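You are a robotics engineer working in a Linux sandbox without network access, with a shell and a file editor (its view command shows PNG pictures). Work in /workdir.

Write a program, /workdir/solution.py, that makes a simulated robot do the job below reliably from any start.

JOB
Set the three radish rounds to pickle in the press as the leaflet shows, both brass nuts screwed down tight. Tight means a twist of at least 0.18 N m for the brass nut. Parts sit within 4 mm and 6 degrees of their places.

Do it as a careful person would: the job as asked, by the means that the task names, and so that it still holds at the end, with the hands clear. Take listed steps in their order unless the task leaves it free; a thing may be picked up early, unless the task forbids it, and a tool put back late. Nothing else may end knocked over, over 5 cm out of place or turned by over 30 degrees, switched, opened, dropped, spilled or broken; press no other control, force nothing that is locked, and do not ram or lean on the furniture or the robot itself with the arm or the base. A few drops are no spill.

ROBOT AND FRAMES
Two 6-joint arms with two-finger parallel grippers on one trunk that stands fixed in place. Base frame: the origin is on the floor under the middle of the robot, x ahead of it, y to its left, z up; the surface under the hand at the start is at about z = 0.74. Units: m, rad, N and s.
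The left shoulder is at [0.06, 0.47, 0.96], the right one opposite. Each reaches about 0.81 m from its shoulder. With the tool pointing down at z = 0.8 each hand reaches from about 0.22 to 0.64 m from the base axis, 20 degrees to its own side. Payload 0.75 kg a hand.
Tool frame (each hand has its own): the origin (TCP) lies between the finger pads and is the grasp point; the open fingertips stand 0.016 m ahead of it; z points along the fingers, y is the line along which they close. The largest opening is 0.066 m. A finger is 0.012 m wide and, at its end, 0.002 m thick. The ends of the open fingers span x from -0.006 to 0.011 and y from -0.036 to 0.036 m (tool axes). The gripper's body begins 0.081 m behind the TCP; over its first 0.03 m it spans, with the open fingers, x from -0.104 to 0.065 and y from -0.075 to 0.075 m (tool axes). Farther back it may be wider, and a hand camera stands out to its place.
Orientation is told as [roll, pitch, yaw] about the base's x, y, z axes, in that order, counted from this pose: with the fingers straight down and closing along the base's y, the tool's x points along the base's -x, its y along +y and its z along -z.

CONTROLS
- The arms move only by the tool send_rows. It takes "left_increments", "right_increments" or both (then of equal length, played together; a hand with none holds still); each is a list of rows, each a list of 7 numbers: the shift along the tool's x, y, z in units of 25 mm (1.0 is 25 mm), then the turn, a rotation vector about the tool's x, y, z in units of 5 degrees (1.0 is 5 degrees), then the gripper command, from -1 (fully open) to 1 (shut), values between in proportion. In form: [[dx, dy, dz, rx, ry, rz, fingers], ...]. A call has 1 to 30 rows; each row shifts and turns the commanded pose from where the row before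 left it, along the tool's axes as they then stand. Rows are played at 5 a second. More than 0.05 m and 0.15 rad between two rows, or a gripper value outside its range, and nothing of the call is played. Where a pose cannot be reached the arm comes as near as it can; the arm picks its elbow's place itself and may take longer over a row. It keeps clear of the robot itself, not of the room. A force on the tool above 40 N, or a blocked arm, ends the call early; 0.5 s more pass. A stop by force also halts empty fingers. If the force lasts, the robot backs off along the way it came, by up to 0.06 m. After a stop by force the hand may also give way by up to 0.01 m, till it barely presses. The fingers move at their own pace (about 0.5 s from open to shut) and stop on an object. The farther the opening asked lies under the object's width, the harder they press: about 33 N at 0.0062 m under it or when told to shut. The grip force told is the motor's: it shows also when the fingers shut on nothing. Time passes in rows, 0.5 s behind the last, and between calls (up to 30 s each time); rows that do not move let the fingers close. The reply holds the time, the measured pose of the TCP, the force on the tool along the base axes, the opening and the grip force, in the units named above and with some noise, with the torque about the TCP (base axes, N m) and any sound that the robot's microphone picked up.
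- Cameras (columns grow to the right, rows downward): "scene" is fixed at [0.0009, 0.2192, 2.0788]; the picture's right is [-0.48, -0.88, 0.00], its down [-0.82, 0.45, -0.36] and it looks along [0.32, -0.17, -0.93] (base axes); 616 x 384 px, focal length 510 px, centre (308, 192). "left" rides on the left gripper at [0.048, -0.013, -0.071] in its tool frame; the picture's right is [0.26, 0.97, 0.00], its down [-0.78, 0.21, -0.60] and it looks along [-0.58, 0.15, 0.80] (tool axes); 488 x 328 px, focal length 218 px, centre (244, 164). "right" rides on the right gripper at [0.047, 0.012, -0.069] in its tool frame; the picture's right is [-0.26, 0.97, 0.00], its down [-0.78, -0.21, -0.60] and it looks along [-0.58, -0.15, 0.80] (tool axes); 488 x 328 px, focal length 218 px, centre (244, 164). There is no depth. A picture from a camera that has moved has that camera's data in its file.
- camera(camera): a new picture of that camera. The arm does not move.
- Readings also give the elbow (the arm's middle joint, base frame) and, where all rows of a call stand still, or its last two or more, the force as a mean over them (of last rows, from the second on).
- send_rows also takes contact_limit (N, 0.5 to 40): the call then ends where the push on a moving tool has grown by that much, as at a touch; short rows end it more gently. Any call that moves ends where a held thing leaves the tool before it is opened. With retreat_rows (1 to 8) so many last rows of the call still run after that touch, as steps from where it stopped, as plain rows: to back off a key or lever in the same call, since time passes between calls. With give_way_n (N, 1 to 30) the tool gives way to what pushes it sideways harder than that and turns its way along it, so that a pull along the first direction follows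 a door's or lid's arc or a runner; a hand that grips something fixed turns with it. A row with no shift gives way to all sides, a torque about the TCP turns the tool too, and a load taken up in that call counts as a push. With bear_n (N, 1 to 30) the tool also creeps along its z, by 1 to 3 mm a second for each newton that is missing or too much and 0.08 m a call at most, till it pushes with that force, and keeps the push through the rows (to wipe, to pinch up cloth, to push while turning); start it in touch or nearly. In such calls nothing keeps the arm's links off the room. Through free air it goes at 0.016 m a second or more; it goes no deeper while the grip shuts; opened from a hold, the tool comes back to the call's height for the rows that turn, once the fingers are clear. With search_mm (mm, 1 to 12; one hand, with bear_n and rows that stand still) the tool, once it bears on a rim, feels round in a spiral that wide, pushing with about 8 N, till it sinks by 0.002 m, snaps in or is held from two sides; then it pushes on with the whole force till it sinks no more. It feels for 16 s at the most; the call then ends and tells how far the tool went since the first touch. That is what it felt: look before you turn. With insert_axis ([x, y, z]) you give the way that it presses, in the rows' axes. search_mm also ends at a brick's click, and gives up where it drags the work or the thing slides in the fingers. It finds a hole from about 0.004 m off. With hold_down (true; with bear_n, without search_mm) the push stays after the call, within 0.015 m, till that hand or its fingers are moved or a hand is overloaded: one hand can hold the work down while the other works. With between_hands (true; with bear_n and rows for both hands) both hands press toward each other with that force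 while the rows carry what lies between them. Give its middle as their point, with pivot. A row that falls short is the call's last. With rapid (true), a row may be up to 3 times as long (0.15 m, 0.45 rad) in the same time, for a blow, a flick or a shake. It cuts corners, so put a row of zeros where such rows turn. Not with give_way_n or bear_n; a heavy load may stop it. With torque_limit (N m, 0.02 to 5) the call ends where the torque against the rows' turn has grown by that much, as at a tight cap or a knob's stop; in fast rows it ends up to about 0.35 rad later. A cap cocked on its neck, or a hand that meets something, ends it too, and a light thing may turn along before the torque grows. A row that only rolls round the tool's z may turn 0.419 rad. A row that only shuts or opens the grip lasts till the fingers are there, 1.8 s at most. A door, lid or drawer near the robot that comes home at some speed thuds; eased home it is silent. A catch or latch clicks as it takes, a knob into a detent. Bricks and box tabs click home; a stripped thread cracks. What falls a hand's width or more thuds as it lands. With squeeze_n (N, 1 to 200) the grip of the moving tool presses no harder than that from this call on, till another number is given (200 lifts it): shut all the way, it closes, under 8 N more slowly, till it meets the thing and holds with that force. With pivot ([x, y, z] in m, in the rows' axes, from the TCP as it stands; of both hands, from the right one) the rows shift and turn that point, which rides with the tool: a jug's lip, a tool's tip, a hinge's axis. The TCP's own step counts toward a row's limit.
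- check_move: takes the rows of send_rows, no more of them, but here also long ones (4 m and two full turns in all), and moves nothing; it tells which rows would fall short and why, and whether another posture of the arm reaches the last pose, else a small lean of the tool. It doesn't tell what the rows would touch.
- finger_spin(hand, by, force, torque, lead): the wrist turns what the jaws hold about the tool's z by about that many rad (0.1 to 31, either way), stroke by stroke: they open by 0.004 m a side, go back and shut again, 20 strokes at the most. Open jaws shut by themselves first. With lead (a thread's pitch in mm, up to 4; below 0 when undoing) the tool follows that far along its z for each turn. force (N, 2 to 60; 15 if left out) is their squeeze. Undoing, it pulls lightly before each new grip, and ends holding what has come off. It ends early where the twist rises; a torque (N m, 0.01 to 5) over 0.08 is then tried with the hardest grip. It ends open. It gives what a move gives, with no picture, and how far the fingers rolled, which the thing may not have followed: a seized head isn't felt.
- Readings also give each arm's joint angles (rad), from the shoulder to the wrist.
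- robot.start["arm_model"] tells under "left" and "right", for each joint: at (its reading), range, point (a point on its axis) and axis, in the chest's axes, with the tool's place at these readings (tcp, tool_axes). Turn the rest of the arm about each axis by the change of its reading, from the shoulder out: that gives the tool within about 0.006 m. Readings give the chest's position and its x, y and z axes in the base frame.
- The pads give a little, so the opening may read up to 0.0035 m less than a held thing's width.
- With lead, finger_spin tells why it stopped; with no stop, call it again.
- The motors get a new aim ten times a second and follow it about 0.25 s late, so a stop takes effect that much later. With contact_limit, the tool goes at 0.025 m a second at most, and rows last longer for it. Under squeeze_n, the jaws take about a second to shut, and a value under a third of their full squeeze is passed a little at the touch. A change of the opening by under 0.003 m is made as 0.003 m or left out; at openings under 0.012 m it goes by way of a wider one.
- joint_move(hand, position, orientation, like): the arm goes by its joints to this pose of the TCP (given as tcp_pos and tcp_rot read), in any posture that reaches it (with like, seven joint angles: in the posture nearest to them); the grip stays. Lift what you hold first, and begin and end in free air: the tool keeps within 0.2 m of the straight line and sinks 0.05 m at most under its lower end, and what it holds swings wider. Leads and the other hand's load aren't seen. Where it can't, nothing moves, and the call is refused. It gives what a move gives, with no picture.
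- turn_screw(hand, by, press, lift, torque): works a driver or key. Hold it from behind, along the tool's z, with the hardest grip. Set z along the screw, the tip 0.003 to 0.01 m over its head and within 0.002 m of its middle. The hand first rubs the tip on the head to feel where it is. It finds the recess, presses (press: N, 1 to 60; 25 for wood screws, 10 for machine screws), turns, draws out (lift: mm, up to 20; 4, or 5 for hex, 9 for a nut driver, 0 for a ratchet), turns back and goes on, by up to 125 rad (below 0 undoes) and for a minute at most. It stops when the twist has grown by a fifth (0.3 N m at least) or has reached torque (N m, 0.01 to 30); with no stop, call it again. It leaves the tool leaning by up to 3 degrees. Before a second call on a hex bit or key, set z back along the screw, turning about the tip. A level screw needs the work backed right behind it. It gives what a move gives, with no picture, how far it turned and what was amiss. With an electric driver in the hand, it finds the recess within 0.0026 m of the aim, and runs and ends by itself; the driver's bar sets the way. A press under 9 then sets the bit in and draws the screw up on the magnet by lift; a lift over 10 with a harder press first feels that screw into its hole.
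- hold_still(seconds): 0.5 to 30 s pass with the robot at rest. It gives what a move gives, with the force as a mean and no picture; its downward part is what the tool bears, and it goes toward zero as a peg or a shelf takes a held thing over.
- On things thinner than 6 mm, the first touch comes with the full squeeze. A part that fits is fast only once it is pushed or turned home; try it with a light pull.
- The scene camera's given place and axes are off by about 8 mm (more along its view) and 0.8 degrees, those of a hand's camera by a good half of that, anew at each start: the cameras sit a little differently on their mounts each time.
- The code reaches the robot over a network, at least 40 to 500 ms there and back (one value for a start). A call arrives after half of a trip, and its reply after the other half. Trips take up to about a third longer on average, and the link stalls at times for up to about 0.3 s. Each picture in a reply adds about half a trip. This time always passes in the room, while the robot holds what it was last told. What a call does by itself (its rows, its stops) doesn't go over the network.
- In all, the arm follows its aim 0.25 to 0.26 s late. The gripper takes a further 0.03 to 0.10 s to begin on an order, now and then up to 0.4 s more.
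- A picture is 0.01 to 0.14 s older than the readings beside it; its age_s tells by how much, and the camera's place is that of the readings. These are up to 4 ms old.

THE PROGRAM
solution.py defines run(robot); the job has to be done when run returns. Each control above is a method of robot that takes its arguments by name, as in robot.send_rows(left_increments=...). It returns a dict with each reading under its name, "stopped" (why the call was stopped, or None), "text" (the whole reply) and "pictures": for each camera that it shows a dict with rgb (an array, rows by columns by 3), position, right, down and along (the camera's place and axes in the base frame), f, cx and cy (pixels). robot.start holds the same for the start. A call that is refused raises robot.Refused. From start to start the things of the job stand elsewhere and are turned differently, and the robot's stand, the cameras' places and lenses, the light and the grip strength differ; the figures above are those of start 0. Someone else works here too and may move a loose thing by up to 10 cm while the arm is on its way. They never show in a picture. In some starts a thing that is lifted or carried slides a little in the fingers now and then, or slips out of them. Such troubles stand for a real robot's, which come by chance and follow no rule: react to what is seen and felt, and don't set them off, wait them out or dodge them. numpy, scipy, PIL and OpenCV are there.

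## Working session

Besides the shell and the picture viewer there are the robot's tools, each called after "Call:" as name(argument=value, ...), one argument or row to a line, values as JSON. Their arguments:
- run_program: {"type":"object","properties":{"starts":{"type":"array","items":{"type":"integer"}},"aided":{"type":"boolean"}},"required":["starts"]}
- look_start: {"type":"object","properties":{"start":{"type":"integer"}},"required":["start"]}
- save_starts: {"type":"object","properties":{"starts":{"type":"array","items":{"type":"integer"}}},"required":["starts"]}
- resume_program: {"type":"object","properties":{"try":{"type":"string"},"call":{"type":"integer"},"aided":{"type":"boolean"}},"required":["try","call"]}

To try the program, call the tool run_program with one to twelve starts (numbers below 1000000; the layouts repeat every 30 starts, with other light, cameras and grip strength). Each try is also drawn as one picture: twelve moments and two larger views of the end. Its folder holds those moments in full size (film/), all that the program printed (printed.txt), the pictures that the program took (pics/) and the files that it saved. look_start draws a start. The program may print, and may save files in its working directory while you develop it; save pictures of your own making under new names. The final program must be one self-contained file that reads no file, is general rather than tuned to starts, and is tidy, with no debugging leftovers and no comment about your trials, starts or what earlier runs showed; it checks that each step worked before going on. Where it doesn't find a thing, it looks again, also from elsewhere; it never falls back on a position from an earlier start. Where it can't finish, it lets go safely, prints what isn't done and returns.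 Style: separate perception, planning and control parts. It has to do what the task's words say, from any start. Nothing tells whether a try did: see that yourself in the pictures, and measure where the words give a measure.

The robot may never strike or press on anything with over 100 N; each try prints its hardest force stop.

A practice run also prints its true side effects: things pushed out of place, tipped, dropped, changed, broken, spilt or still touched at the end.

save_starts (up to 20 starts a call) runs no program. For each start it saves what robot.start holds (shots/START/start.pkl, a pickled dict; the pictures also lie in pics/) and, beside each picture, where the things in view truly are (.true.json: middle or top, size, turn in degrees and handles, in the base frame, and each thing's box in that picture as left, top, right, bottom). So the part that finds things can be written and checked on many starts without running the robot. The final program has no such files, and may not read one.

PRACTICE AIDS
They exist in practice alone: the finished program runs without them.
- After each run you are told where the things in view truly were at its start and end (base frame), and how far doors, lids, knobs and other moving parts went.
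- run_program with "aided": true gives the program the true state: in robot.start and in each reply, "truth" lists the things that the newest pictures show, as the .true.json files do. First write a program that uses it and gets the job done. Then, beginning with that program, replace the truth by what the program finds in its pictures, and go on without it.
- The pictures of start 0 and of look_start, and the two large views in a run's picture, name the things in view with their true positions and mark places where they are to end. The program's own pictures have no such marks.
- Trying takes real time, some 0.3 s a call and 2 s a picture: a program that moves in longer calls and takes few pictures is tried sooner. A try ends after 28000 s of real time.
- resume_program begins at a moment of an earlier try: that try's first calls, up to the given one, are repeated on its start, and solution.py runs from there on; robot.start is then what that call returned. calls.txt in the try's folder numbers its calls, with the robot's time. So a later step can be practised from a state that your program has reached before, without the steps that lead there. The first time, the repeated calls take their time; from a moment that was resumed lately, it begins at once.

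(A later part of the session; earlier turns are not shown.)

View /workdir/runs/003_start3/pics/000_scene.png

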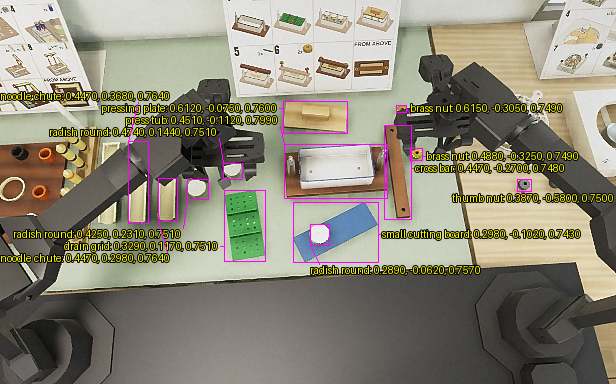

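```bash
cd /workdir && python3 -c "
import pickle, cv2, numpy as np
d=pickle.load(open(f'shots/9/start.pkl','rb'))
im=d['pictures']['scene']['rgb'][:,:,::-1]
cv2.imwrite('tmp/a.png',cv2.resize(im[0:240,0:280],None,fx=4,fy=4,interpolation=cv2.INTER_CUBIC))
for s in range(30):
    d=pickle.load(open(f'shots/{s}/start.pkl','rb'))
    p=d['pictures']
    print(s,p['scene']['position'],p['scene']['f'],p['left']['f'],p['right']['f'],p['left']['rgb'].shape,d['left_tcp_pos'],d['right_tcp_pos'],d['chest position'])
"; ls runs/003_start3 runs/003_start3/pics
```

```text
0 [9.0000e-04 2.1920e-01 2.0788e+00] 510.3 218.0 218.0 (328, 488, 3) [0.3284, 0.1314, 1.0194] [0.3574, -0.2166, 1.0487] [0.0003, -0.0, 0.96]
1 [0.3214 0.1754 1.7839] 362.8 218.0 218.0 (328, 488, 3) [0.3449, 0.0756, 0.9903] [0.394, -0.2045, 0.9845] [-0.0001, 0.0001, 0.9599]
2 [0.091  0.1022 1.7491] 465.3 218.0 218.0 (328, 488, 3) [0.3382, 0.1, 0.9818] [0.3115, -0.1663, 1.0826] [0.0, 0.0001, 0.9601]
3 [ 0.0522 -0.0118  1.7315] 420.5 218.0 218.0 (328, 488, 3) [0.3375, 0.1061, 1.0456] [0.3786, -0.2611, 1.0281] [0.0001, 0.0002, 0.9599]
4 [0.0601 0.0531 1.7507] 434.8 218.0 218.0 (328, 488, 3) [0.3788, 0.1768, 0.9858] [0.3289, -0.1288, 1.0481] [0.0, 0.0, 0.96]
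5 [0.2328 0.2202 1.8274] 407.1 218.0 218.0 (328, 488, 3) [0.3537, 0.2231, 1.023] [0.336, -0.1062, 0.9871] [0.0001, 0.0001, 0.96]
6 [0.159  0.3726 2.0388] 527.5 218.0 218.0 (328, 488, 3) [0.3328, 0.1202, 1.0514] [0.3246, -0.1385, 1.008] [-0.0, -0.0001, 0.9599]
7 [0.2217 0.1822 1.7745] 405.3 218.0 218.0 (328, 488, 3) [0.3633, 0.2072, 1.0278] [0.3355, -0.1091, 1.0473] [0.0001, 0.0, 0.9598]
8 [0.2578 0.101  1.7509] 359.9 218.0 218.0 (328, 488, 3) [0.3468, 0.0601, 0.9584] [0.3866, -0.2294, 1.0203] [0.0, 0.0001, 0.9603]
9 [0.2195 0.2881 1.6751] 487.9 218.0 218.0 (328, 488, 3) [0.3118, 0.1681, 1.0792] [0.2713, -0.1003, 1.0637] [-0.0002, 0.0, 0.96]
10 [0.2946 0.0449 1.7353] 359.5 218.0 218.0 (328, 488, 3) [0.2831, 0.0575, 1.0704] [0.4126, -0.2805, 1.0018] [-0.0, -0.0, 0.96]
11 [0.0748 0.0935 1.7961] 433.6 218.0 218.0 (328, 488, 3) [0.3464, 0.0647, 0.9586] [0.3866, -0.2523, 1.0569] [-0.0001, -0.0002, 0.9601]
12 [ 0.1942 -0.0114  1.7323] 458.2 218.0 218.0 (328, 488, 3) [0.2826, 0.0624, 1.0503] [0.3446, -0.2356, 0.9973] [0.0, 0.0001, 0.96]
13 [ 0.0895 -0.0414  2.1011] 527.5 218.0 218.0 (328, 488, 3) [0.3321, 0.1208, 1.0429] [0.3099, -0.1703, 1.0727] [-0.0001, 0.0001, 0.9601]
14 [0.1469 0.205  2.0904] 485.2 218.0 218.0 (328, 488, 3) [0.3188, 0.1536, 1.0611] [0.3267, -0.1342, 1.0315] [-0.0001, 0.0001, 0.9601]
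15 [0.3061 0.24   1.7455] 488.5 218.0 218.0 (328, 488, 3) [0.3324, 0.1192, 0.9829] [0.3222, -0.1453, 1.0059] [-0.0002, -0.0001, 0.9601]
16 [0.223  0.1611 1.7705] 443.0 218.0 218.0 (328, 488, 3) [0.3333, 0.1183, 0.9989] [0.3696, -0.1931, 1.0279] [-0.0, -0.0001, 0.96]
17 [0.2467 0.111  1.7636] 465.2 218.0 218.0 (328, 488, 3) [0.3478, 0.0573, 0.9592] [0.331, -0.2553, 1.0427] [-0.0, 0.0, 0.96]
18 [0.0883 0.3757 2.0498] 527.5 218.0 218.0 (328, 488, 3) [0.3484, 0.0585, 0.9875] [0.3592, -0.2134, 1.0549] [-0.0001, -0.0002, 0.9601]
19 [0.3135 0.2242 1.7742] 350.1 218.0 218.0 (328, 488, 3) [0.3167, 0.1576, 1.0758] [0.3438, -0.0745, 1.0133] [-0.0, -0.0001, 0.96]
20 [ 0.1382 -0.0149  1.7536] 384.0 218.0 218.0 (328, 488, 3) [0.2833, 0.059, 1.0734] [0.3847, -0.2178, 1.0288] [0.0, -0.0002, 0.9599]
21 [ 0.2963 -0.1194  1.7743] 512.0 218.0 218.0 (328, 488, 3) [0.3515, 0.0279, 0.958] [0.4659, -0.3395, 0.9985] [0.0002, -0.0001, 0.9602]
22 [0.1202 0.1564 1.6889] 431.8 218.0 218.0 (328, 488, 3) [0.346, 0.0683, 0.9587] [0.3655, -0.2024, 1.0315] [-0.0001, -0.0, 0.9601]
23 [-0.0034 -0.0098  2.0799] 527.5 218.0 218.0 (328, 488, 3) [0.3046, 0.182, 1.0695] [0.2755, -0.0877, 1.0632] [-0.0, 0.0, 0.9601]
24 [ 0.2529 -0.0046  1.8028] 390.0 218.0 218.0 (328, 488, 3) [0.3462, 0.0636, 0.9585] [0.4142, -0.298, 1.0473] [-0.0001, -0.0, 0.9598]
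25 [ 0.3107 -0.1932  1.7468] 479.8 218.0 218.0 (328, 488, 3) [0.3164, 0.1578, 1.06] [0.2764, -0.0824, 0.9595] [-0.0, -0.0001, 0.96]
26 [0.2404 0.1225 1.6947] 373.2 218.0 218.0 (328, 488, 3) [0.3464, 0.0671, 0.9587] [0.4236, -0.2488, 0.9914] [-0.0001, -0.0, 0.96]
27 [0.2077 0.1705 1.7431] 496.6 218.0 218.0 (328, 488, 3) [0.3774, 0.1784, 0.9997] [0.3117, -0.1676, 1.0682] [-0.0001, -0.0001, 0.9601]
28 [ 0.3782 -0.0968  1.7656] 419.8 218.0 218.0 (328, 488, 3) [0.3266, 0.1352, 1.0488] [0.3591, -0.2125, 1.0302] [0.0001, -0.0, 0.9601]
29 [0.2772 0.1971 1.7801] 422.4 218.0 218.0 (328, 488, 3) [0.3286, 0.1305, 1.0271] [0.401, -0.2279, 0.9972] [-0.0, 0.0002, 0.9599]
runs/003_start3:
pics

runs/003_start3/pics:
000_left.json
000_left.png
000_right.json
000_right.png
000_scene.json
000_scene.png
```

View /workdir/tmp/a.png

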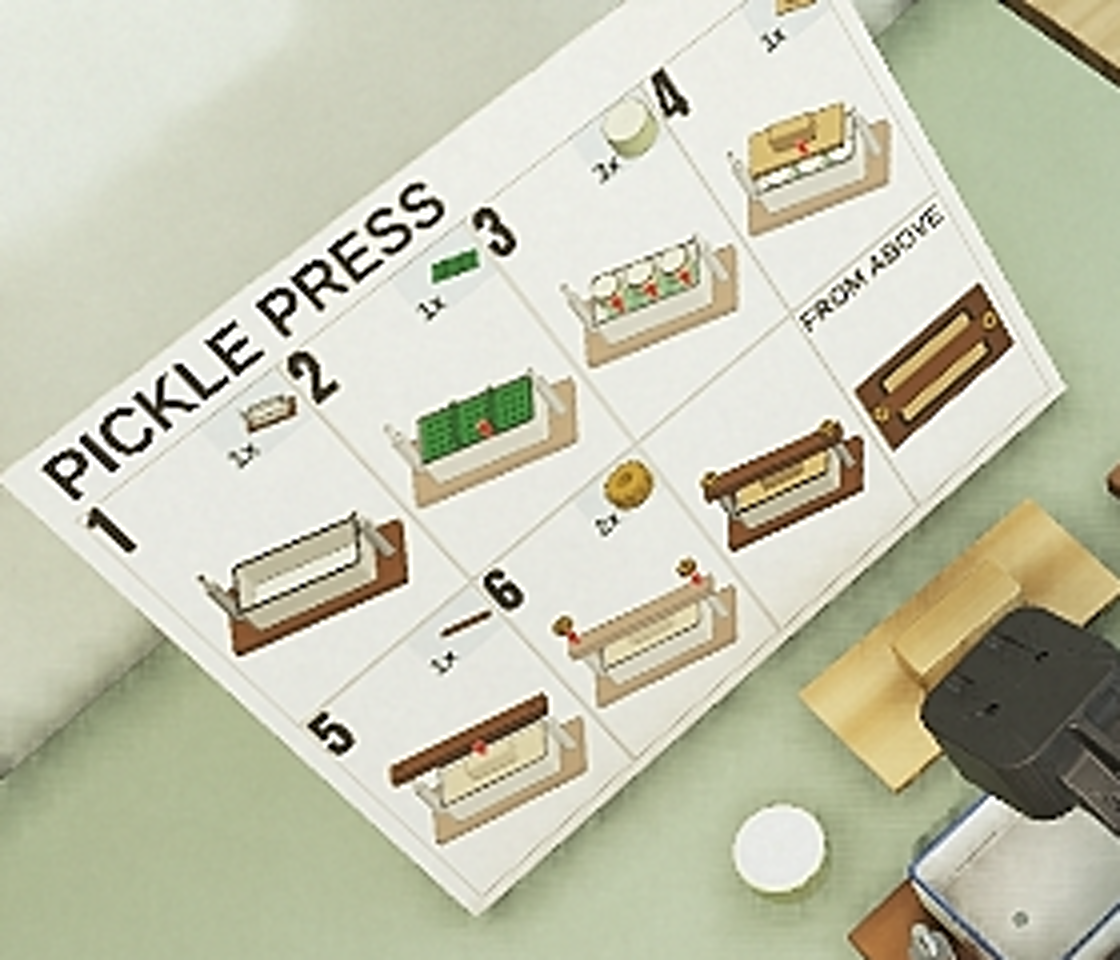

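```bash
cd /workdir && mkdir -p dev && cat > dev/base0.py <<'EOF'
import numpy as np, pickle, os, time
from scipy.spatial.transform import Rotation as Rot
R0 = np.diag([-1., 1., -1.])
def rpy(r): return Rot.from_euler('xyz', r).as_matrix() @ R0
def pose(rep, h): return np.array(rep[h+'_tcp_pos']), rpy(rep[h+'_tcp_rot'])
LOG=[]
class Bot:
    def __init__(s, robot):
        s.r=robot; s.last=robot.start; s.cmd={h:pose(robot.start,h) for h in ('left','right')}; s.g={'left':-1,'right':-1}
        s.log('start',robot.start)
    def log(s,name,rep):
        LOG.append((name,rep)); s.last=rep
    def rows(s,h,p,R,step=0.04,astep=0.14,g=None):
        p0,Ra=s.cmd[h]
        if g is not None: s.g[h]=g
        rv=Rot.from_matrix(Ra.T@R).as_rotvec()
        n=int(max(1,np.ceil(np.linalg.norm(p-p0)/step),np.ceil(np.linalg.norm(rv)/astep)))
        out=[];Rc=Ra
        for i in range(n):
            d=Rc.T@((p-p0)/n)
            out.append(list(map(float,np.r_[d/0.025,rv/n/np.radians(5),s.g[h]])))
            Rc=Rc@Rot.from_rotvec(rv/n).as_matrix()
        s.cmd[h]=(np.array(p,float),R)
        return out
    def go(s,h,p,r,g=None,step=0.04,**kw):
        R=rpy(r) if np.ndim(r)==1 else r
        rows=s.rows(h,np.array(p,float),R,step=step,g=g)
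        for i in range(0,len(rows),30):
            rep=s.r.send_rows(**{h+'_increments':rows[i:i+30]},**kw)
            s.log('go '+h,rep)
        pm,Rm=pose(rep,h)
        print(h,'t',rep['t'],'cmd',np.round(p,4),'err',np.round((pm-p)*1000,1),np.round(np.degrees(Rot.from_matrix(Rm@R.T).as_rotvec()),2),'F',rep[h+'_ft_force'],'op',rep[h+'_opening'],rep['stopped'],list(rep['pictures']))
        return rep
    def cam(s,c):
        rep=s.r.camera(camera=c); s.log('cam '+c,rep); return rep
    def save(s): pickle.dump(LOG,open('log.pkl','wb'))
EOF
cat dev/base0.py > solution.py; cat >> solution.py <<'EOF'
def run(robot):
    b=Bot(robot)
    print(os.getcwd(), dir(robot))
    try:
        T={}
        for t in robot.start['truth']: print(t)
        rep=b.go('left',[0.30,0.40,1.02],[0,0,0]); print(rep['text'])
        b.go('right',[0.30,-0.40,1.02],[0,0,0])
        rep=b.cam('scene'); print(rep['text'])
        # tub
        for p,r in (([0.46,-0.01,0.95],[0,0,0]),([0.50,-0.01,0.90],[0,0,0]),([0.42,-0.01,0.90],[0,-0.4,0]),([0.46,-0.117,0.88],[0,0,0]),([0.5,-0.117,0.885],[0,0,0]),([0.5,-0.01,0.95],[0,0,1.57]),([0.58,-0.01,0.95],[0,0,0]),([0.60,0.05,0.92],[0,-0.6,0]),([0.5,-0.1,0.95],[0,0,0]),([0.58,-0.21,0.85],[0,0,0]),([0.388,-0.231,0.85],[0,0,0]),([0.388,-0.231,0.79],[0,0,0]),([0.37,-0.152,0.80],[0,0,0])):
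            b.go('right',p,r); b.cam('right')
        b.go('right',[0.37,-0.152,0.9],[0,0,0],g=1); b.cam('right')
        b.go('right',[0.30,-0.40,1.02],[0,0,0],g=-1)
        for p,r in (([0.46,0.27,0.90],[0,0,0]),([0.46,0.27,0.82],[0,0,0]),([0.46,0.27,0.82],[0,0,-1.57]),([0.46,0.27,0.92],[0,0,0]),([0.60,0.11,0.90],[0,0,0]),([0.62,0.11,0.84],[0,0,0])):
            b.go('left',p,r); b.cam('left')
        b.cam('scene')
    finally:
        b.save()
EOF
```

```text
(no output)
```

Call:
run_program(
  starts=[0],
  aided=true,
)

```text
start 0: the program ran to its end; ended at 43 s after 45 calls; force stops 0; side effects: none; picture: runs/004_start0/film.png
truly, at the start (base frame, m): radish round middle [0.368, -0.152, 0.754], turned -136.0 degrees; radish round middle [0.664, -0.078, 0.751], turned -64.0 degrees; radish round middle [0.314, 0.171, 0.751], turned -64.0 degrees; press tub middle [0.498, -0.011, 0.799], turned -92.0 degrees; drain grid middle [0.463, 0.268, 0.751], turned 3.0 degrees; pressing plate middle [0.641, 0.107, 0.76], turned -81.0 degrees; cross bar middle [0.584, -0.209, 0.748], turned -6.0 degrees; brass nut middle [0.333, -0.301, 0.749], turned -102.0 degrees; brass nut middle [0.388, -0.231, 0.749], turned 59.0 degrees; small cutting board middle [0.372, -0.03, 0.743], turned -90.0 degrees; noodle chute middle [0.497, 0.348, 0.764], turned 180.0 degrees; noodle chute middle [0.497, 0.418, 0.764], turned 180.0 degrees; thumb nut middle [0.437, -0.53, 0.75], turned -90.0 degrees
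truly, at the end (base frame, m): radish round middle [0.368, -0.152, 0.754], turned -136.0 degrees; radish round middle [0.664, -0.078, 0.751], turned -64.0 degrees; radish round middle [0.314, 0.171, 0.751], turned -64.0 degrees; press tub middle [0.498, -0.011, 0.799], turned -92.0 degrees; drain grid middle [0.463, 0.268, 0.751], turned 3.0 degrees; pressing plate middle [0.641, 0.107, 0.76], turned -81.0 degrees; cross bar middle [0.584, -0.209, 0.748], turned -6.0 degrees; brass nut middle [0.333, -0.301, 0.749], turned -102.0 degrees; brass nut middle [0.388, -0.231, 0.749], turned 59.0 degrees; noodle chute middle [0.497, 0.348, 0.764], turned 180.0 degrees; noodle chute middle [0.497, 0.418, 0.764], turned 180.0 degrees; small cutting board middle [0.372, -0.03, 0.743], turned -90.0 degrees; fan guard middle [0.607, -0.545, 0.774], turned -90.0 degrees; noodle chute middle [0.497, 0.488, 0.764], turned 180.0 degrees; thumb nut middle [0.437, -0.53, 0.75], turned -90.0 degrees; leaflet middle [0.824, -0.118, 0.873], turned -90.0 degrees
] op 0.0659 None []
taken
right t 6.7 cmd [ 0.46 -0.01  0.95] err [-10.4 -38.5  10.5] [ 0.4  -0.57  0.23] F [-1.4, -2.1, -0.9] op 0.0659 None []
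right t 7.7 cmd [ 0.5  -0.01  0.9 ] err [-49.5 -37.4  46.3] [-0.29  0.11  0.17] F [-0.9, -0.9, 1.3] op 0.0659 None []
right t 9.3 cmd [ 0.42 -0.01  0.9 ] err [-48.  -38.   38.2] [-0.9   0.68  0.14] F [2.4, 3.1, 0.2] op 0.0659 None []
right t 10.8 cmd [ 0.46  -0.117  0.88 ] err [-46.6 -40.   43.2] [-0.29  0.   -0.34] F [-0.4, 0.2, 0.5] op 0.0659 None []
right t 12.0 cmd [ 0.5   -0.117  0.885] err [-49.9 -38.9  46.1] [0.   0.11 0.  ] F [-3.6, -1.7, -0.6] op 0.0659 None []
right t 15.0 cmd [ 0.5  -0.01  0.95] err [-46.7 -57.8  38.9] [  0.36  -0.34 -15.07] F [-0.8, -0.3, 1.3] op 0.0659 None []
right t 16.0 cmd [ 0.58 -0.01  0.95] err [-125.2  -57.1   28.3] [-0.24  0.13 72.19] F [2.7, 1.9, -0.1] op 0.0659 None []
right t 18.0 cmd [0.6  0.05 0.92] err [-195.6  -87.8   19.8] [-0.6   1.9  71.48] F [2.2, 0.9, -1.0] op 0.0659 None []
right t 19.8 cmd [ 0.5  -0.1   0.95] err [ 14.6 -73.1  33.6] [ 0.32 -0.45 71.28] F [-4.3, -2.7, -1.2] op 0.0659 None []
right t 21.1 cmd [ 0.58 -0.21  0.85] err [-39.5  46.7 104.3] [ 0.3   1.05 71.79] F [1.7, 0.9, 0.4] op 0.0659 None []
right t 23.1 cmd [ 0.388 -0.231  0.85 ] err [ 114.7 -123.   103.2] [ 0.93  0.9  71.62] F [3.6, 2.0, 0.6] op 0.0659 None []
right t 24.3 cmd [ 0.388 -0.231  0.79 ] err [ 114.6 -122.7  117.8] [ 0.35 -0.8  71.62] F [0.5, 0.2, 1.9] op 0.0659 None []
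right t 25.8 cmd [ 0.37  -0.152  0.8  ] err [  53.5 -196.1  107.3] [ 0.63  0.08 71.91] F [2.9, 0.7, -0.6] op 0.0659 None []
right t 27.1 cmd [ 0.37  -0.152  0.9  ] err [  50.  -196.2  104.1] [ 0.87  0.78 71.79] F [1.0, -0.5, -1.9] op 0.0 None []
right t 29.3 cmd [ 0.3  -0.4   1.02] err [265.3 -43.8  66.6] [ 1.32  0.57 71.28] F [0.1, 0.9, -0.8] op 0.0659 None []
left t 31.1 cmd [0.46 0.27 0.9 ] err [-4.9  3.4 -2. ] [-0.29  0.57  0.  ] F [-3.6, 2.2, 0.7] op 0.0659 None []
left t 32.5 cmd [0.46 0.27 0.82] err [2.7 0.1 2.5] [-0.69 -0.4   0.11] F [1.1, 0.1, 1.8] op 0.0659 None []
left t 35.7 cmd [0.46 0.27 0.82] err [ 0.1 -0.9  0.8] [-0.58  0.4   0.63] F [-2.3, 2.2, 0.4] op 0.0659 None []
left t 38.9 cmd [0.46 0.27 0.92] err [ -2.3   0.2 -11.4] [ 0.12  1.72 -0.63] F [0.8, -0.6, -0.9] op 0.0659 None []
left t 40.9 cmd [0.6  0.11 0.9 ] err [-39.5  49.3   9.3] [-0.97 -0.4  -0.  ] F [-0.3, 0.6, 1.3] op 0.0659 None []
left t 42.1 cmd [0.62 0.11 0.84] err [-53.8  47.2  21.8] [-0.29  0.69  0.  ] F [-3.1, 1.0, 0.2] op 0.0659 None []
```

```bash
cd /workdir/runs/004_start0 && ls . pics film | head -70; head -c 5000 printed.txt; python3 -c "
import pickle
L=pickle.load(open('log.pkl','rb'))
for n,r in L[1:]:
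    t=r['text'].split('\n')
    print(n,[x for x in t if not any(x.startswith(k) for k in ('left_','right_','chest','t:'))], r['right_joint angles'] if 'right' in n else r['left_joint angles'])
" | cut -c1-400
```

```text
.:
calls.txt
film
film.png
log.pkl
pics
printed.txt
solution.py

film:
00_0s.png
01_4s.png
02_9s.png
03_9s.png
04_15s.png
05_21s.png
06_27s.png
07_33s.png
08_39s.png
09_39s.png
10_42s.png
11_43s.png

pics:
000_left.json
000_left.png
000_right.json
000_right.png
000_scene.json
000_scene.png
003_scene.json
003_scene.png
005_right.json
005_right.png
007_right.json
007_right.png
010_right.json
010_right.png
012_right.json
012_right.png
014_right.json
014_right.png
017_right.json
017_right.png
019_right.json
019_right.png
021_right.json
021_right.png
023_right.json
023_right.png
026_right.json
026_right.png
028_right.json
028_right.png
030_right.json
030_right.png
032_right.json
032_right.png
035_right.json
035_right.png
038_left.json
038_left.png
041_left.json
041_left.png
043_left.json
043_left.png
046_left.json
046_left.png
048_left.json
048_left.png
/workdir/runs/004_start0 ['Refused', '__class__', '__delattr__', '__dict__', '__dir__', '__doc__', '__eq__', '__firstlineno__', '__format__', '__ge__', '__getattr__', '__getattribute__', '__getstate__', '__gt__', '__hash__', '__init__', '__init_subclass__', '__le__', '__lt__', '__module__', '__ne__', '__new__', '__reduce__', '__reduce_ex__', '__repr__', '__setattr__', '__sizeof__', '__static_attributes__', '__str__', '__subclasshook__', '__weakref__', '_answer', '_n', 'start']
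{'name': 'radish round', 'centre': [0.368, -0.152, 0.754], 'size': [0.046, 0.046, 0.022], 'yaw': -136.0, 'tilt': 8, 'foot_top_z': [0.738, 0.77]}
{'name': 'radish round', 'centre': [0.664, -0.078, 0.751], 'size': [0.046, 0.046, 0.022], 'yaw': -64.0, 'tilt': 0, 'foot_top_z': [0.74, 0.762]}
{'name': 'radish round', 'centre': [0.314, 0.171, 0.751], 'size': [0.046, 0.046, 0.022], 'yaw': -64.0, 'tilt': 0, 'foot_top_z': [0.74, 0.762]}
{'name': 'press tub', 'centre': [0.498, -0.011, 0.799], 'size': [0.25, 0.116, 0.119], 'yaw': -92.0, 'tilt': 0, 'foot_top_z': [0.74, 0.859]}
{'name': 'drain grid', 'centre': [0.463, 0.268, 0.751], 'size': [0.166, 0.078, 0.023], 'yaw': 3.0, 'tilt': 0, 'foot_top_z': [0.74, 0.763]}
{'name': 'pressing plate', 'centre': [0.641, 0.107, 0.76], 'size': [0.164, 0.076, 0.04], 'yaw': -81.0, 'tilt': 0, 'foot_top_z': [0.74, 0.78]}
{'name': 'cross bar', 'centre': [0.584, -0.209, 0.748], 'size': [0.25, 0.032, 0.016], 'yaw': -6.0, 'tilt': 0, 'foot_top_z': [0.74, 0.756]}
{'name': 'brass nut', 'centre': [0.333, -0.301, 0.749], 'size': [0.029, 0.029, 0.018], 'yaw': -102.0, 'tilt': 0, 'foot_top_z': [0.74, 0.758]}
{'name': 'brass nut', 'centre': [0.388, -0.231, 0.749], 'size': [0.029, 0.029, 0.018], 'yaw': 59.0, 'tilt': 0, 'foot_top_z': [0.74, 0.758]}
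{'name': 'small cutting board', 'centre': [0.372, -0.03, 0.743], 'size': [0.2, 0.066, 0.006], 'yaw': -90.0, 'tilt': 0, 'foot_top_z': [0.74, 0.746]}
{'name': 'noodle chute', 'centre': [0.497, 0.348, 0.764], 'size': [0.2, 0.04, 0.048], 'yaw': 180.0, 'tilt': 0, 'foot_top_z': [0.74, 0.788]}
{'name': 'noodle chute', 'centre': [0.497, 0.418, 0.764], 'size': [0.2, 0.04, 0.048], 'yaw': 180.0, 'tilt': 0, 'foot_top_z': [0.74, 0.788]}
{'name': 'thumb nut', 'centre': [0.437, -0.53, 0.75], 'size': [0.027, 0.027, 0.02], 'yaw': -90.0, 'tilt': 0, 'foot_top_z': [0.74, 0.76]}
left t 2.0 cmd [0.3  0.4  1.02] err [ 0.7 -2.6 -2. ] [-0.57 -0.    0.29] F [2.3, -1.1, 1.2] op 0.0659 None []
t: 2.0
left_tcp_pos: [0.3007, 0.3974, 1.018]
left_tcp_rot: [-0.01, 0.0, 0.005]
left_ft_force: [2.3, -1.1, 1.2]
left_moment: [0.06, 0.02, 0.06]
left_opening: 0.0659
left_gripper_force: 0.1
left_joint angles: [0.286, -0.346, 0.0, 2.066, 0.01, 1.417, 0.288]
left_elbow: [0.0162, 0.4828, 1.2618]
right_tcp_pos: [0.3571, -0.2169, 1.0488]
right_tcp_rot: [-0.016, 0.017, 0.003]
right_ft_force: [-1.2, -0.7, -1.0]
right_moment: [0.02, -0.03, 0.04]
right_opening: 0.0659
right_gripper_force: 0.0
right_joint angles: [0.705, 0.12, 0.0, 1.457, 0.0, 1.588, 0.702]
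right_elbow: [0.132, -0.4078, 1.251]
left joints allow a turn about the tool's z of: [3.316, -2.793]
chest position: [0.0003, -0.0, 0.96]
chest axes: [[1.0, 0.0, 0.0], [0.0, 1.0, 0.0], [0.0, 0.0, 1.0]]
right t 3.6 cmd [ 0.3  -0.4   1.02] err [4.9 0.6 0. ] [ 0.17  0.11 -0.  ] F [1.0, 1.1, 0.1] op 0.0659 None []
taken
right t 6.7 cmd [ 0.46 -0.01  0.95] err [-10.4 -38.5  10.5] [ 0.4  -0.57  0.23] F [-1.4, -2.1, -0.9] op 0.0659 None []
right t 7.7 cmd [ 0.5  -0.01  0.9 ] err [-49.5 -37.4  46.3] [-0.29  0.11  0.17] F [-0.9, -0.9, 1.3] op 0.0659 None []
right t 9.3 cmd [ 0.42 -0.01  0.9 ] err [-48.  -38.   38.2] [-0.9   0.68  0.14] F [2.4, 3.1, 0.2] op 0.0659 None []
right t 10.8 cmd [ 0.46  -0.117  0.88 ] err [-46.6 -40.   43.2] [-0.29  0.   -0.34] F [-0.4, 0.2, 0.5] op 0.0659 None []
right t 12.0 cmd [ 0.5   -0.117  0.885] err [-49.9 -38.9  46.1] [0.   0.11 0.  ] F [-3.6, -1.7, -0.6] op 0.0659 None []
right t 15.0 cmd [ 0.5  -0.01  0.95] err [-46.7 -57.8  38.9] [  0.36  -0.34 -15.07] F [-0.8, -0.3, 1.3] op 0.0659 None []
right t 16.0 cmd [ 0.58 -0.01  0.95] err [-125.2  -57.1   28.3] [-0.24  0.13 72.19] F [2.7, 1.9, -0.1] op 0.0659 None []
right t 18.0 cmd [0.6  0.05 0.92] err [-195.6  -87.8   19.8] [-0.6   1.9  71.48] F [2.2, 0.9, -1.0] op 0.0659 None []
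right t 19.8 cmd [ 0.5  -0.1   0.95] err [ 14.6 -73.1  33.6] [ 0.32 -0.45 71.28] F [-4.3, -2.7, -1.2] op 0.0659 None []
right t 21.1 cmd [ 0.58 -0.21  0.85] err [-39.5  46.7 104.3] [ 0.3   1.05 71.79] F [1.7, 0.9, 0.4] op 0.0659 None []
right t 23.1 cmd [ 0.388 -0.231  0.85 ] err [ 114.7 -123.   103.2] [ 0.93  0.9  71.62] F [3.6, 2.0, 0.6] op 0.0659 None []
right t 24.3 cmd [ 0.388 -0.231  0.79 ] err [ 114.6 -122.7  117.8] [ 0.35 -0.8  71.62] F [0.5, 0.2, 1.9] op 0.0659 None []
right t 25.8 cmd [ 0.37  -0.152  0.8  ] err [  53.5 -196.1  107.3] [ 0.63  0.08 71.91] F [2.9, 0.7, -0.6] op 0.0659 None []
right t 27.1 cmd [ 0.37  -0.152  0.9  ] err [  50.  -196.2  104.1] [ 0.87  0.78 71.79] F [1.0, -0.5, -1.9] op 0.0 None []
right t 29.3 cmgo left ["left joints allow a turn about the tool's z of: [3.316, -2.793]"] [0.286, -0.346, 0.0, 2.066, 0.01, 1.417, 0.288]
go right ["right joints allow a turn about the tool's z of: [2.793, -3.316]"] [0.278, -0.333, 0.0, 2.049, 0.005, 1.428, 0.276]Traceback (most recent call last):
  File "<string>", line 6, in <module>
    print(n,[x for x in t if not any(x.startswith(k) for k in ('left_','right_','chest','t:'))], r['right_joint angles'] if 'right' in n else r['left_joint angles'])
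                                                                                                                                              ~^^^^^^^^^^^^^^^^^^^^^
KeyError: 'left_joint angles'
```

```bash
cd /workdir/runs/004_start0 && python3 -c "
import pickle
L=pickle.load(open('log.pkl','rb'))
for n,r in L[1:]:
    if n.startswith('cam'): continue
    t=r['text'].split('\n')
    h='right' if 'right' in n else 'left'
    print(n,r[h+'_tcp_pos'],[x for x in t if not any(x.startswith(k) for k in ('left_','right_','chest','t:','left joints','right joints'))], r[h+'_joint angles'])
print(L[3][1].keys()); print(L[2][1].keys())
" | cut -c1-500 | head -40; head -5 calls.txt | cut -c1-200
```

```text
go left [0.3007, 0.3974, 1.018] [] [0.286, -0.346, 0.0, 2.066, 0.01, 1.417, 0.288]
go right [0.3049, -0.3994, 1.02] [] [0.278, -0.333, 0.0, 2.049, 0.005, 1.428, 0.276]
go right [0.4496, -0.0485, 0.9605] ['right hand out of reach, approached as far as the arm can: row 10 (row 10: the arm is stretched; short by 0.003 m and 0.0 rad)'] [0.826, 1.018, 0.0, 0.239, -0.002, 1.874, 0.82]
go right [0.4505, -0.0474, 0.9463] ['right hand out of reach, approached as far as the arm can: row 1 (row 1: the arm is stretched; short by 0.019 m and 0.0 rad)'] [0.826, 1.045, 0.0, 0.232, -0.002, 1.871, 0.82]
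go right [0.372, -0.048, 0.9382] [] [1.063, 0.496, 0.0, 1.318, -0.374, 1.171, 1.176]
go right [0.4134, -0.157, 0.9232] [] [0.726, 0.45, 0.0, 1.395, -0.003, 1.3, 0.731]
go right [0.4501, -0.1559, 0.9311] [] [0.677, 0.545, 0.0, 1.211, 0.002, 1.389, 0.677]
go right [0.4533, -0.0678, 0.9889] ['right hand out of reach, approached as far as the arm can: row 11 (row 11: the arm is stretched; short by 0.01 m and 0.122 rad)'] [0.798, 0.97, 0.0, 0.23, -0.002, 1.932, -0.511]
go right [0.4548, -0.0671, 0.9783] ['right hand out of reach, approached as far as the arm can: row 1 (row 1: the arm is stretched; short by 0.005 m and 0.07 rad)'] [0.798, 0.956, 0.0, 0.297, -0.005, 1.892, -0.466]
go right [0.4044, -0.0378, 0.9398] [] [0.813, 0.403, 0.0, 1.524, 0.361, 0.724, -0.644]
go right [0.5146, -0.1731, 0.9836] [] [0.576, 0.728, 0.0, 0.714, 0.005, 1.695, -0.668]
go right [0.5405, -0.1633, 0.9543] ['right hand out of reach, approached as far as the arm can: row 2 (row 2: the arm is stretched; short by 0.031 m and 0.0 rad)'] [0.567, 1.011, 0.0, 0.274, 0.003, 1.874, -0.686]
go right [0.5027, -0.354, 0.9532] [] [0.253, 0.387, 0.0, 1.395, 0.009, 1.381, -0.998]
go right [0.5026, -0.3537, 0.9078] [] [0.253, 0.41, 0.0, 1.515, 0.01, 1.208, -1.002]
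go right [0.4235, -0.3481, 0.9073] [] [0.319, 0.195, 0.0, 1.843, 0.01, 1.107, -0.941]
go right [0.42, -0.3482, 1.0041] [] [0.321, 0.094, 0.0, 1.641, 0.009, 1.424, -0.934]
go right [0.5653, -0.4438, 1.0866] ['right hand out of reach, approached as far as the arm can: row 6 (row 6: the arm is stretched; short by 0.022 m and 0.0 rad)'] [0.047, 0.757, 0.0, 0.295, 0.014, 2.11, -1.19]
go left [0.4551, 0.2734, 0.898] [] [0.457, 0.382, 0.0, 1.595, 0.01, 1.173, 0.452]
go left [0.4627, 0.2701, 0.8225] [] [0.457, 0.517, 0.0, 1.653, 0.009, 0.96, 0.454]
go left [0.4601, 0.2691, 0.8208] [] [0.461, 0.52, 0.0, 1.655, 0.014, 0.969, -1.108]
go left [0.4577, 0.2702, 0.9086] [] [0.461, 0.394, 0.0, 1.538, 0.012, 1.237, 0.445]
go left [0.5605, 0.1593, 0.9093] ['left hand out of reach, approached as far as the arm can: row 5 (row 5: the arm is stretched; short by 0.03 m and 0.0 rad)'] [0.552, 1.07, 0.0, 0.309, 0.01, 1.749, 0.553]
go left [0.5662, 0.1572, 0.8618] ['left hand out of reach, approached as far as the arm can: row 2 (row 2: joint 2 at its end (1 is at the shoulder); short by 0.021 m and 0.0 rad)'] [0.55, 1.164, 0.0, 0.281, 0.012, 1.705, 0.55]
dict_keys(['stopped', 'text', 'taken', 'truth', 'pictures'])
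dict_keys(['stopped', 'text', 't', 'left_tcp_pos', 'left_tcp_rot', 'left_ft_force', 'left_moment', 'left_opening', 'left_gripper_force', 'left_joint angles', 'left_elbow', 'right_tcp_pos', 'right_tcp_rot', 'right_ft_force', 'right_moment', 'right_opening', 'right_gripper_force', 'right_joint angles', 'right_elbow', "right joints allow a turn about the tool's z of", 'chest position', 'chest axes', 'truth', 'pictures'])
1 2.0 s send_rows
2 3.6 s send_rows
3 3.7 s camera
4 6.7 s send_rows
5 6.8 s camera
```

```bash
cd /workdir && cat > dev/sheet.py <<'EOF'
import sys, cv2, numpy as np, os
def sheet(ims, cols, out, scale=1.0, labels=None):
    ims=[cv2.resize(i,None,fx=scale,fy=scale,interpolation=cv2.INTER_CUBIC) if scale!=1 else i.copy() for i in ims]
    h=max(i.shape[0] for i in ims); w=max(i.shape[1] for i in ims)
    rows=(len(ims)+cols-1)//cols
    S=np.zeros((rows*h,cols*w,3),np.uint8)
    for k,i in enumerate(ims):
        if labels: cv2.putText(i,str(labels[k]),(4,16),0,0.5,(0,0,255),1,cv2.LINE_AA)
        S[k//cols*h:k//cols*h+i.shape[0],k%cols*w:k%cols*w+i.shape[1]]=i
    cv2.imwrite(out,S)
if __name__=='__main__':
    cols=int(sys.argv[1]); sc=float(sys.argv[2]); fs=sys.argv[3:]
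    sheet([cv2.imread(f) for f in fs],cols,'/workdir/tmp/a.png',sc,[os.path.basename(f)[:-4] for f in fs])
EOF
cd runs/004_start0/pics; python3 /workdir/dev/sheet.py 3 1 005_right.png 010_right.png 012_right.png 014_right.png 017_right.png 019_right.png 021_right.png 032_right.png 038_left.png 041_left.png 043_left.png 048_left.png
```

```text
(no output)
```

View /workdir/tmp/a.png

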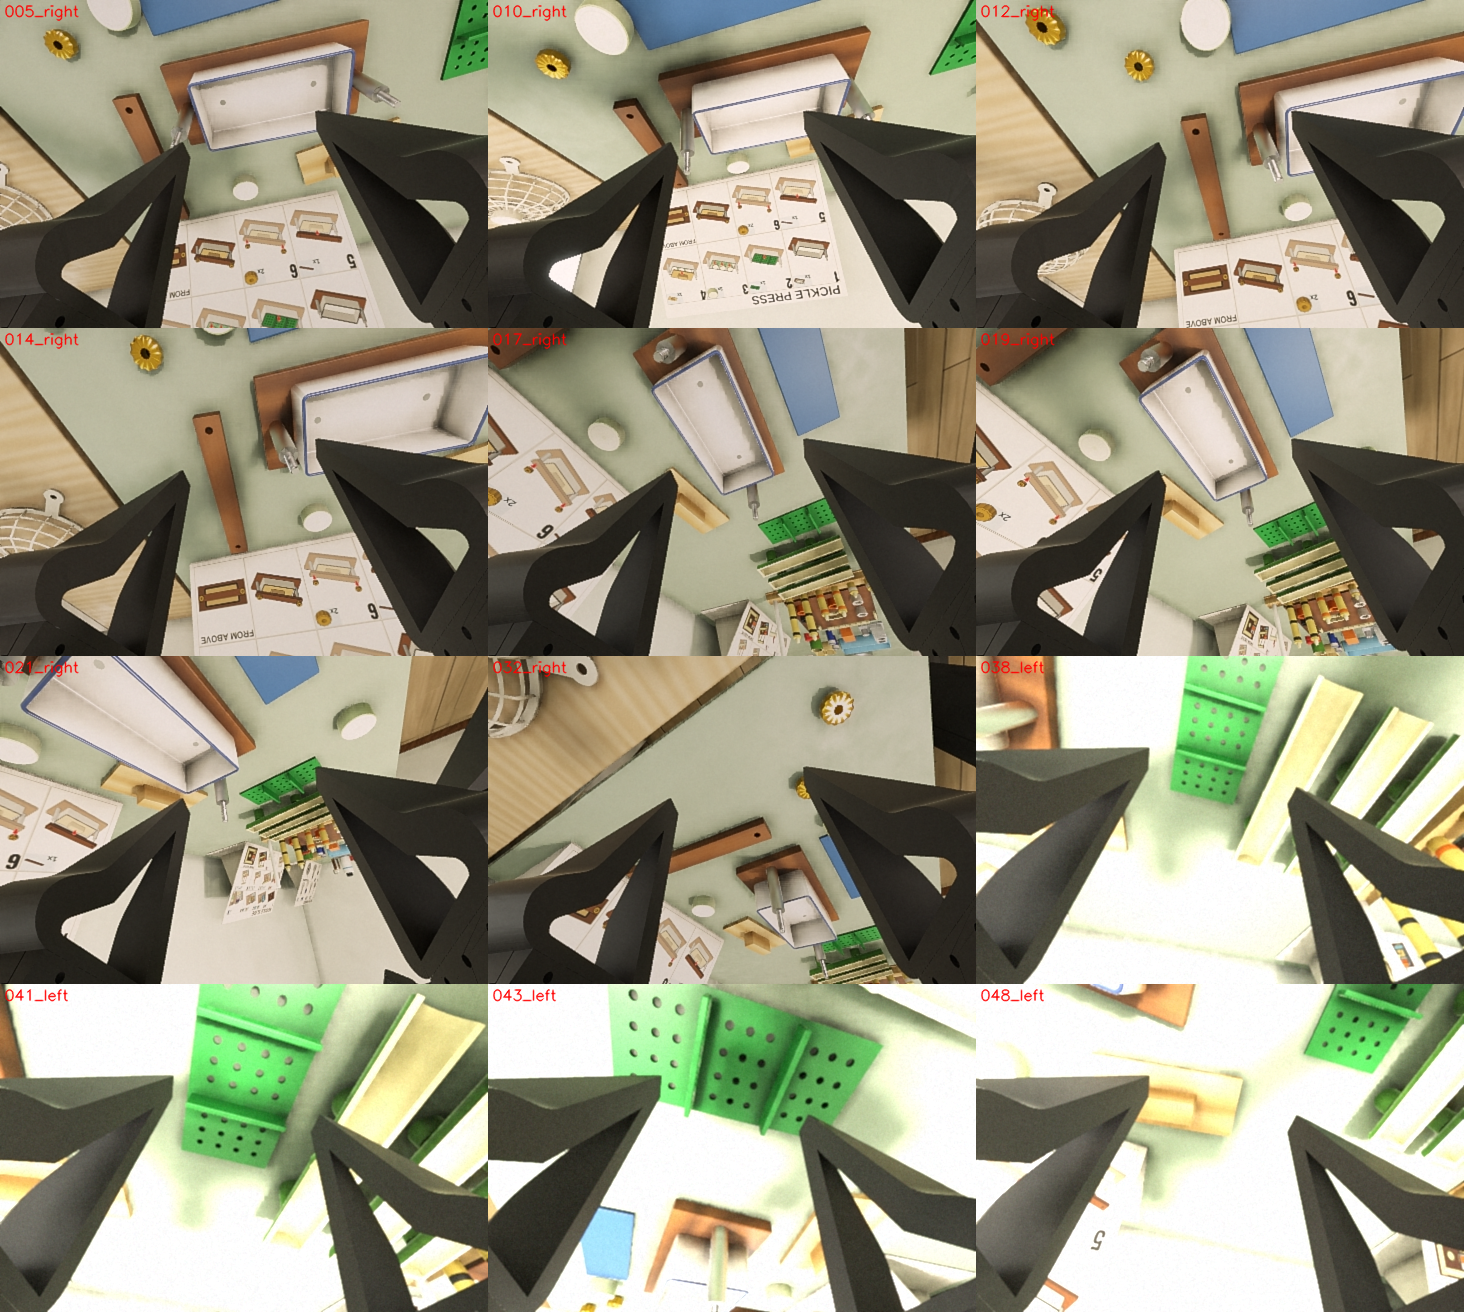

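```bash
cd /workdir && python3 -c "
import sys; sys.path.insert(0,'dev')
from sheet import *
import pickle
ims=[];lab=[]
for s in range(30):
    d=pickle.load(open(f'shots/{s}/start.pkl','rb'))
    for c in ('left','right'):
        ims.append(d['pictures'][c]['rgb'][:,:,::-1]); lab.append(f'{s}{c[0]}')
sheet(ims,8,'tmp/a.png',0.4,lab)
"
```

```text
(no output)
```

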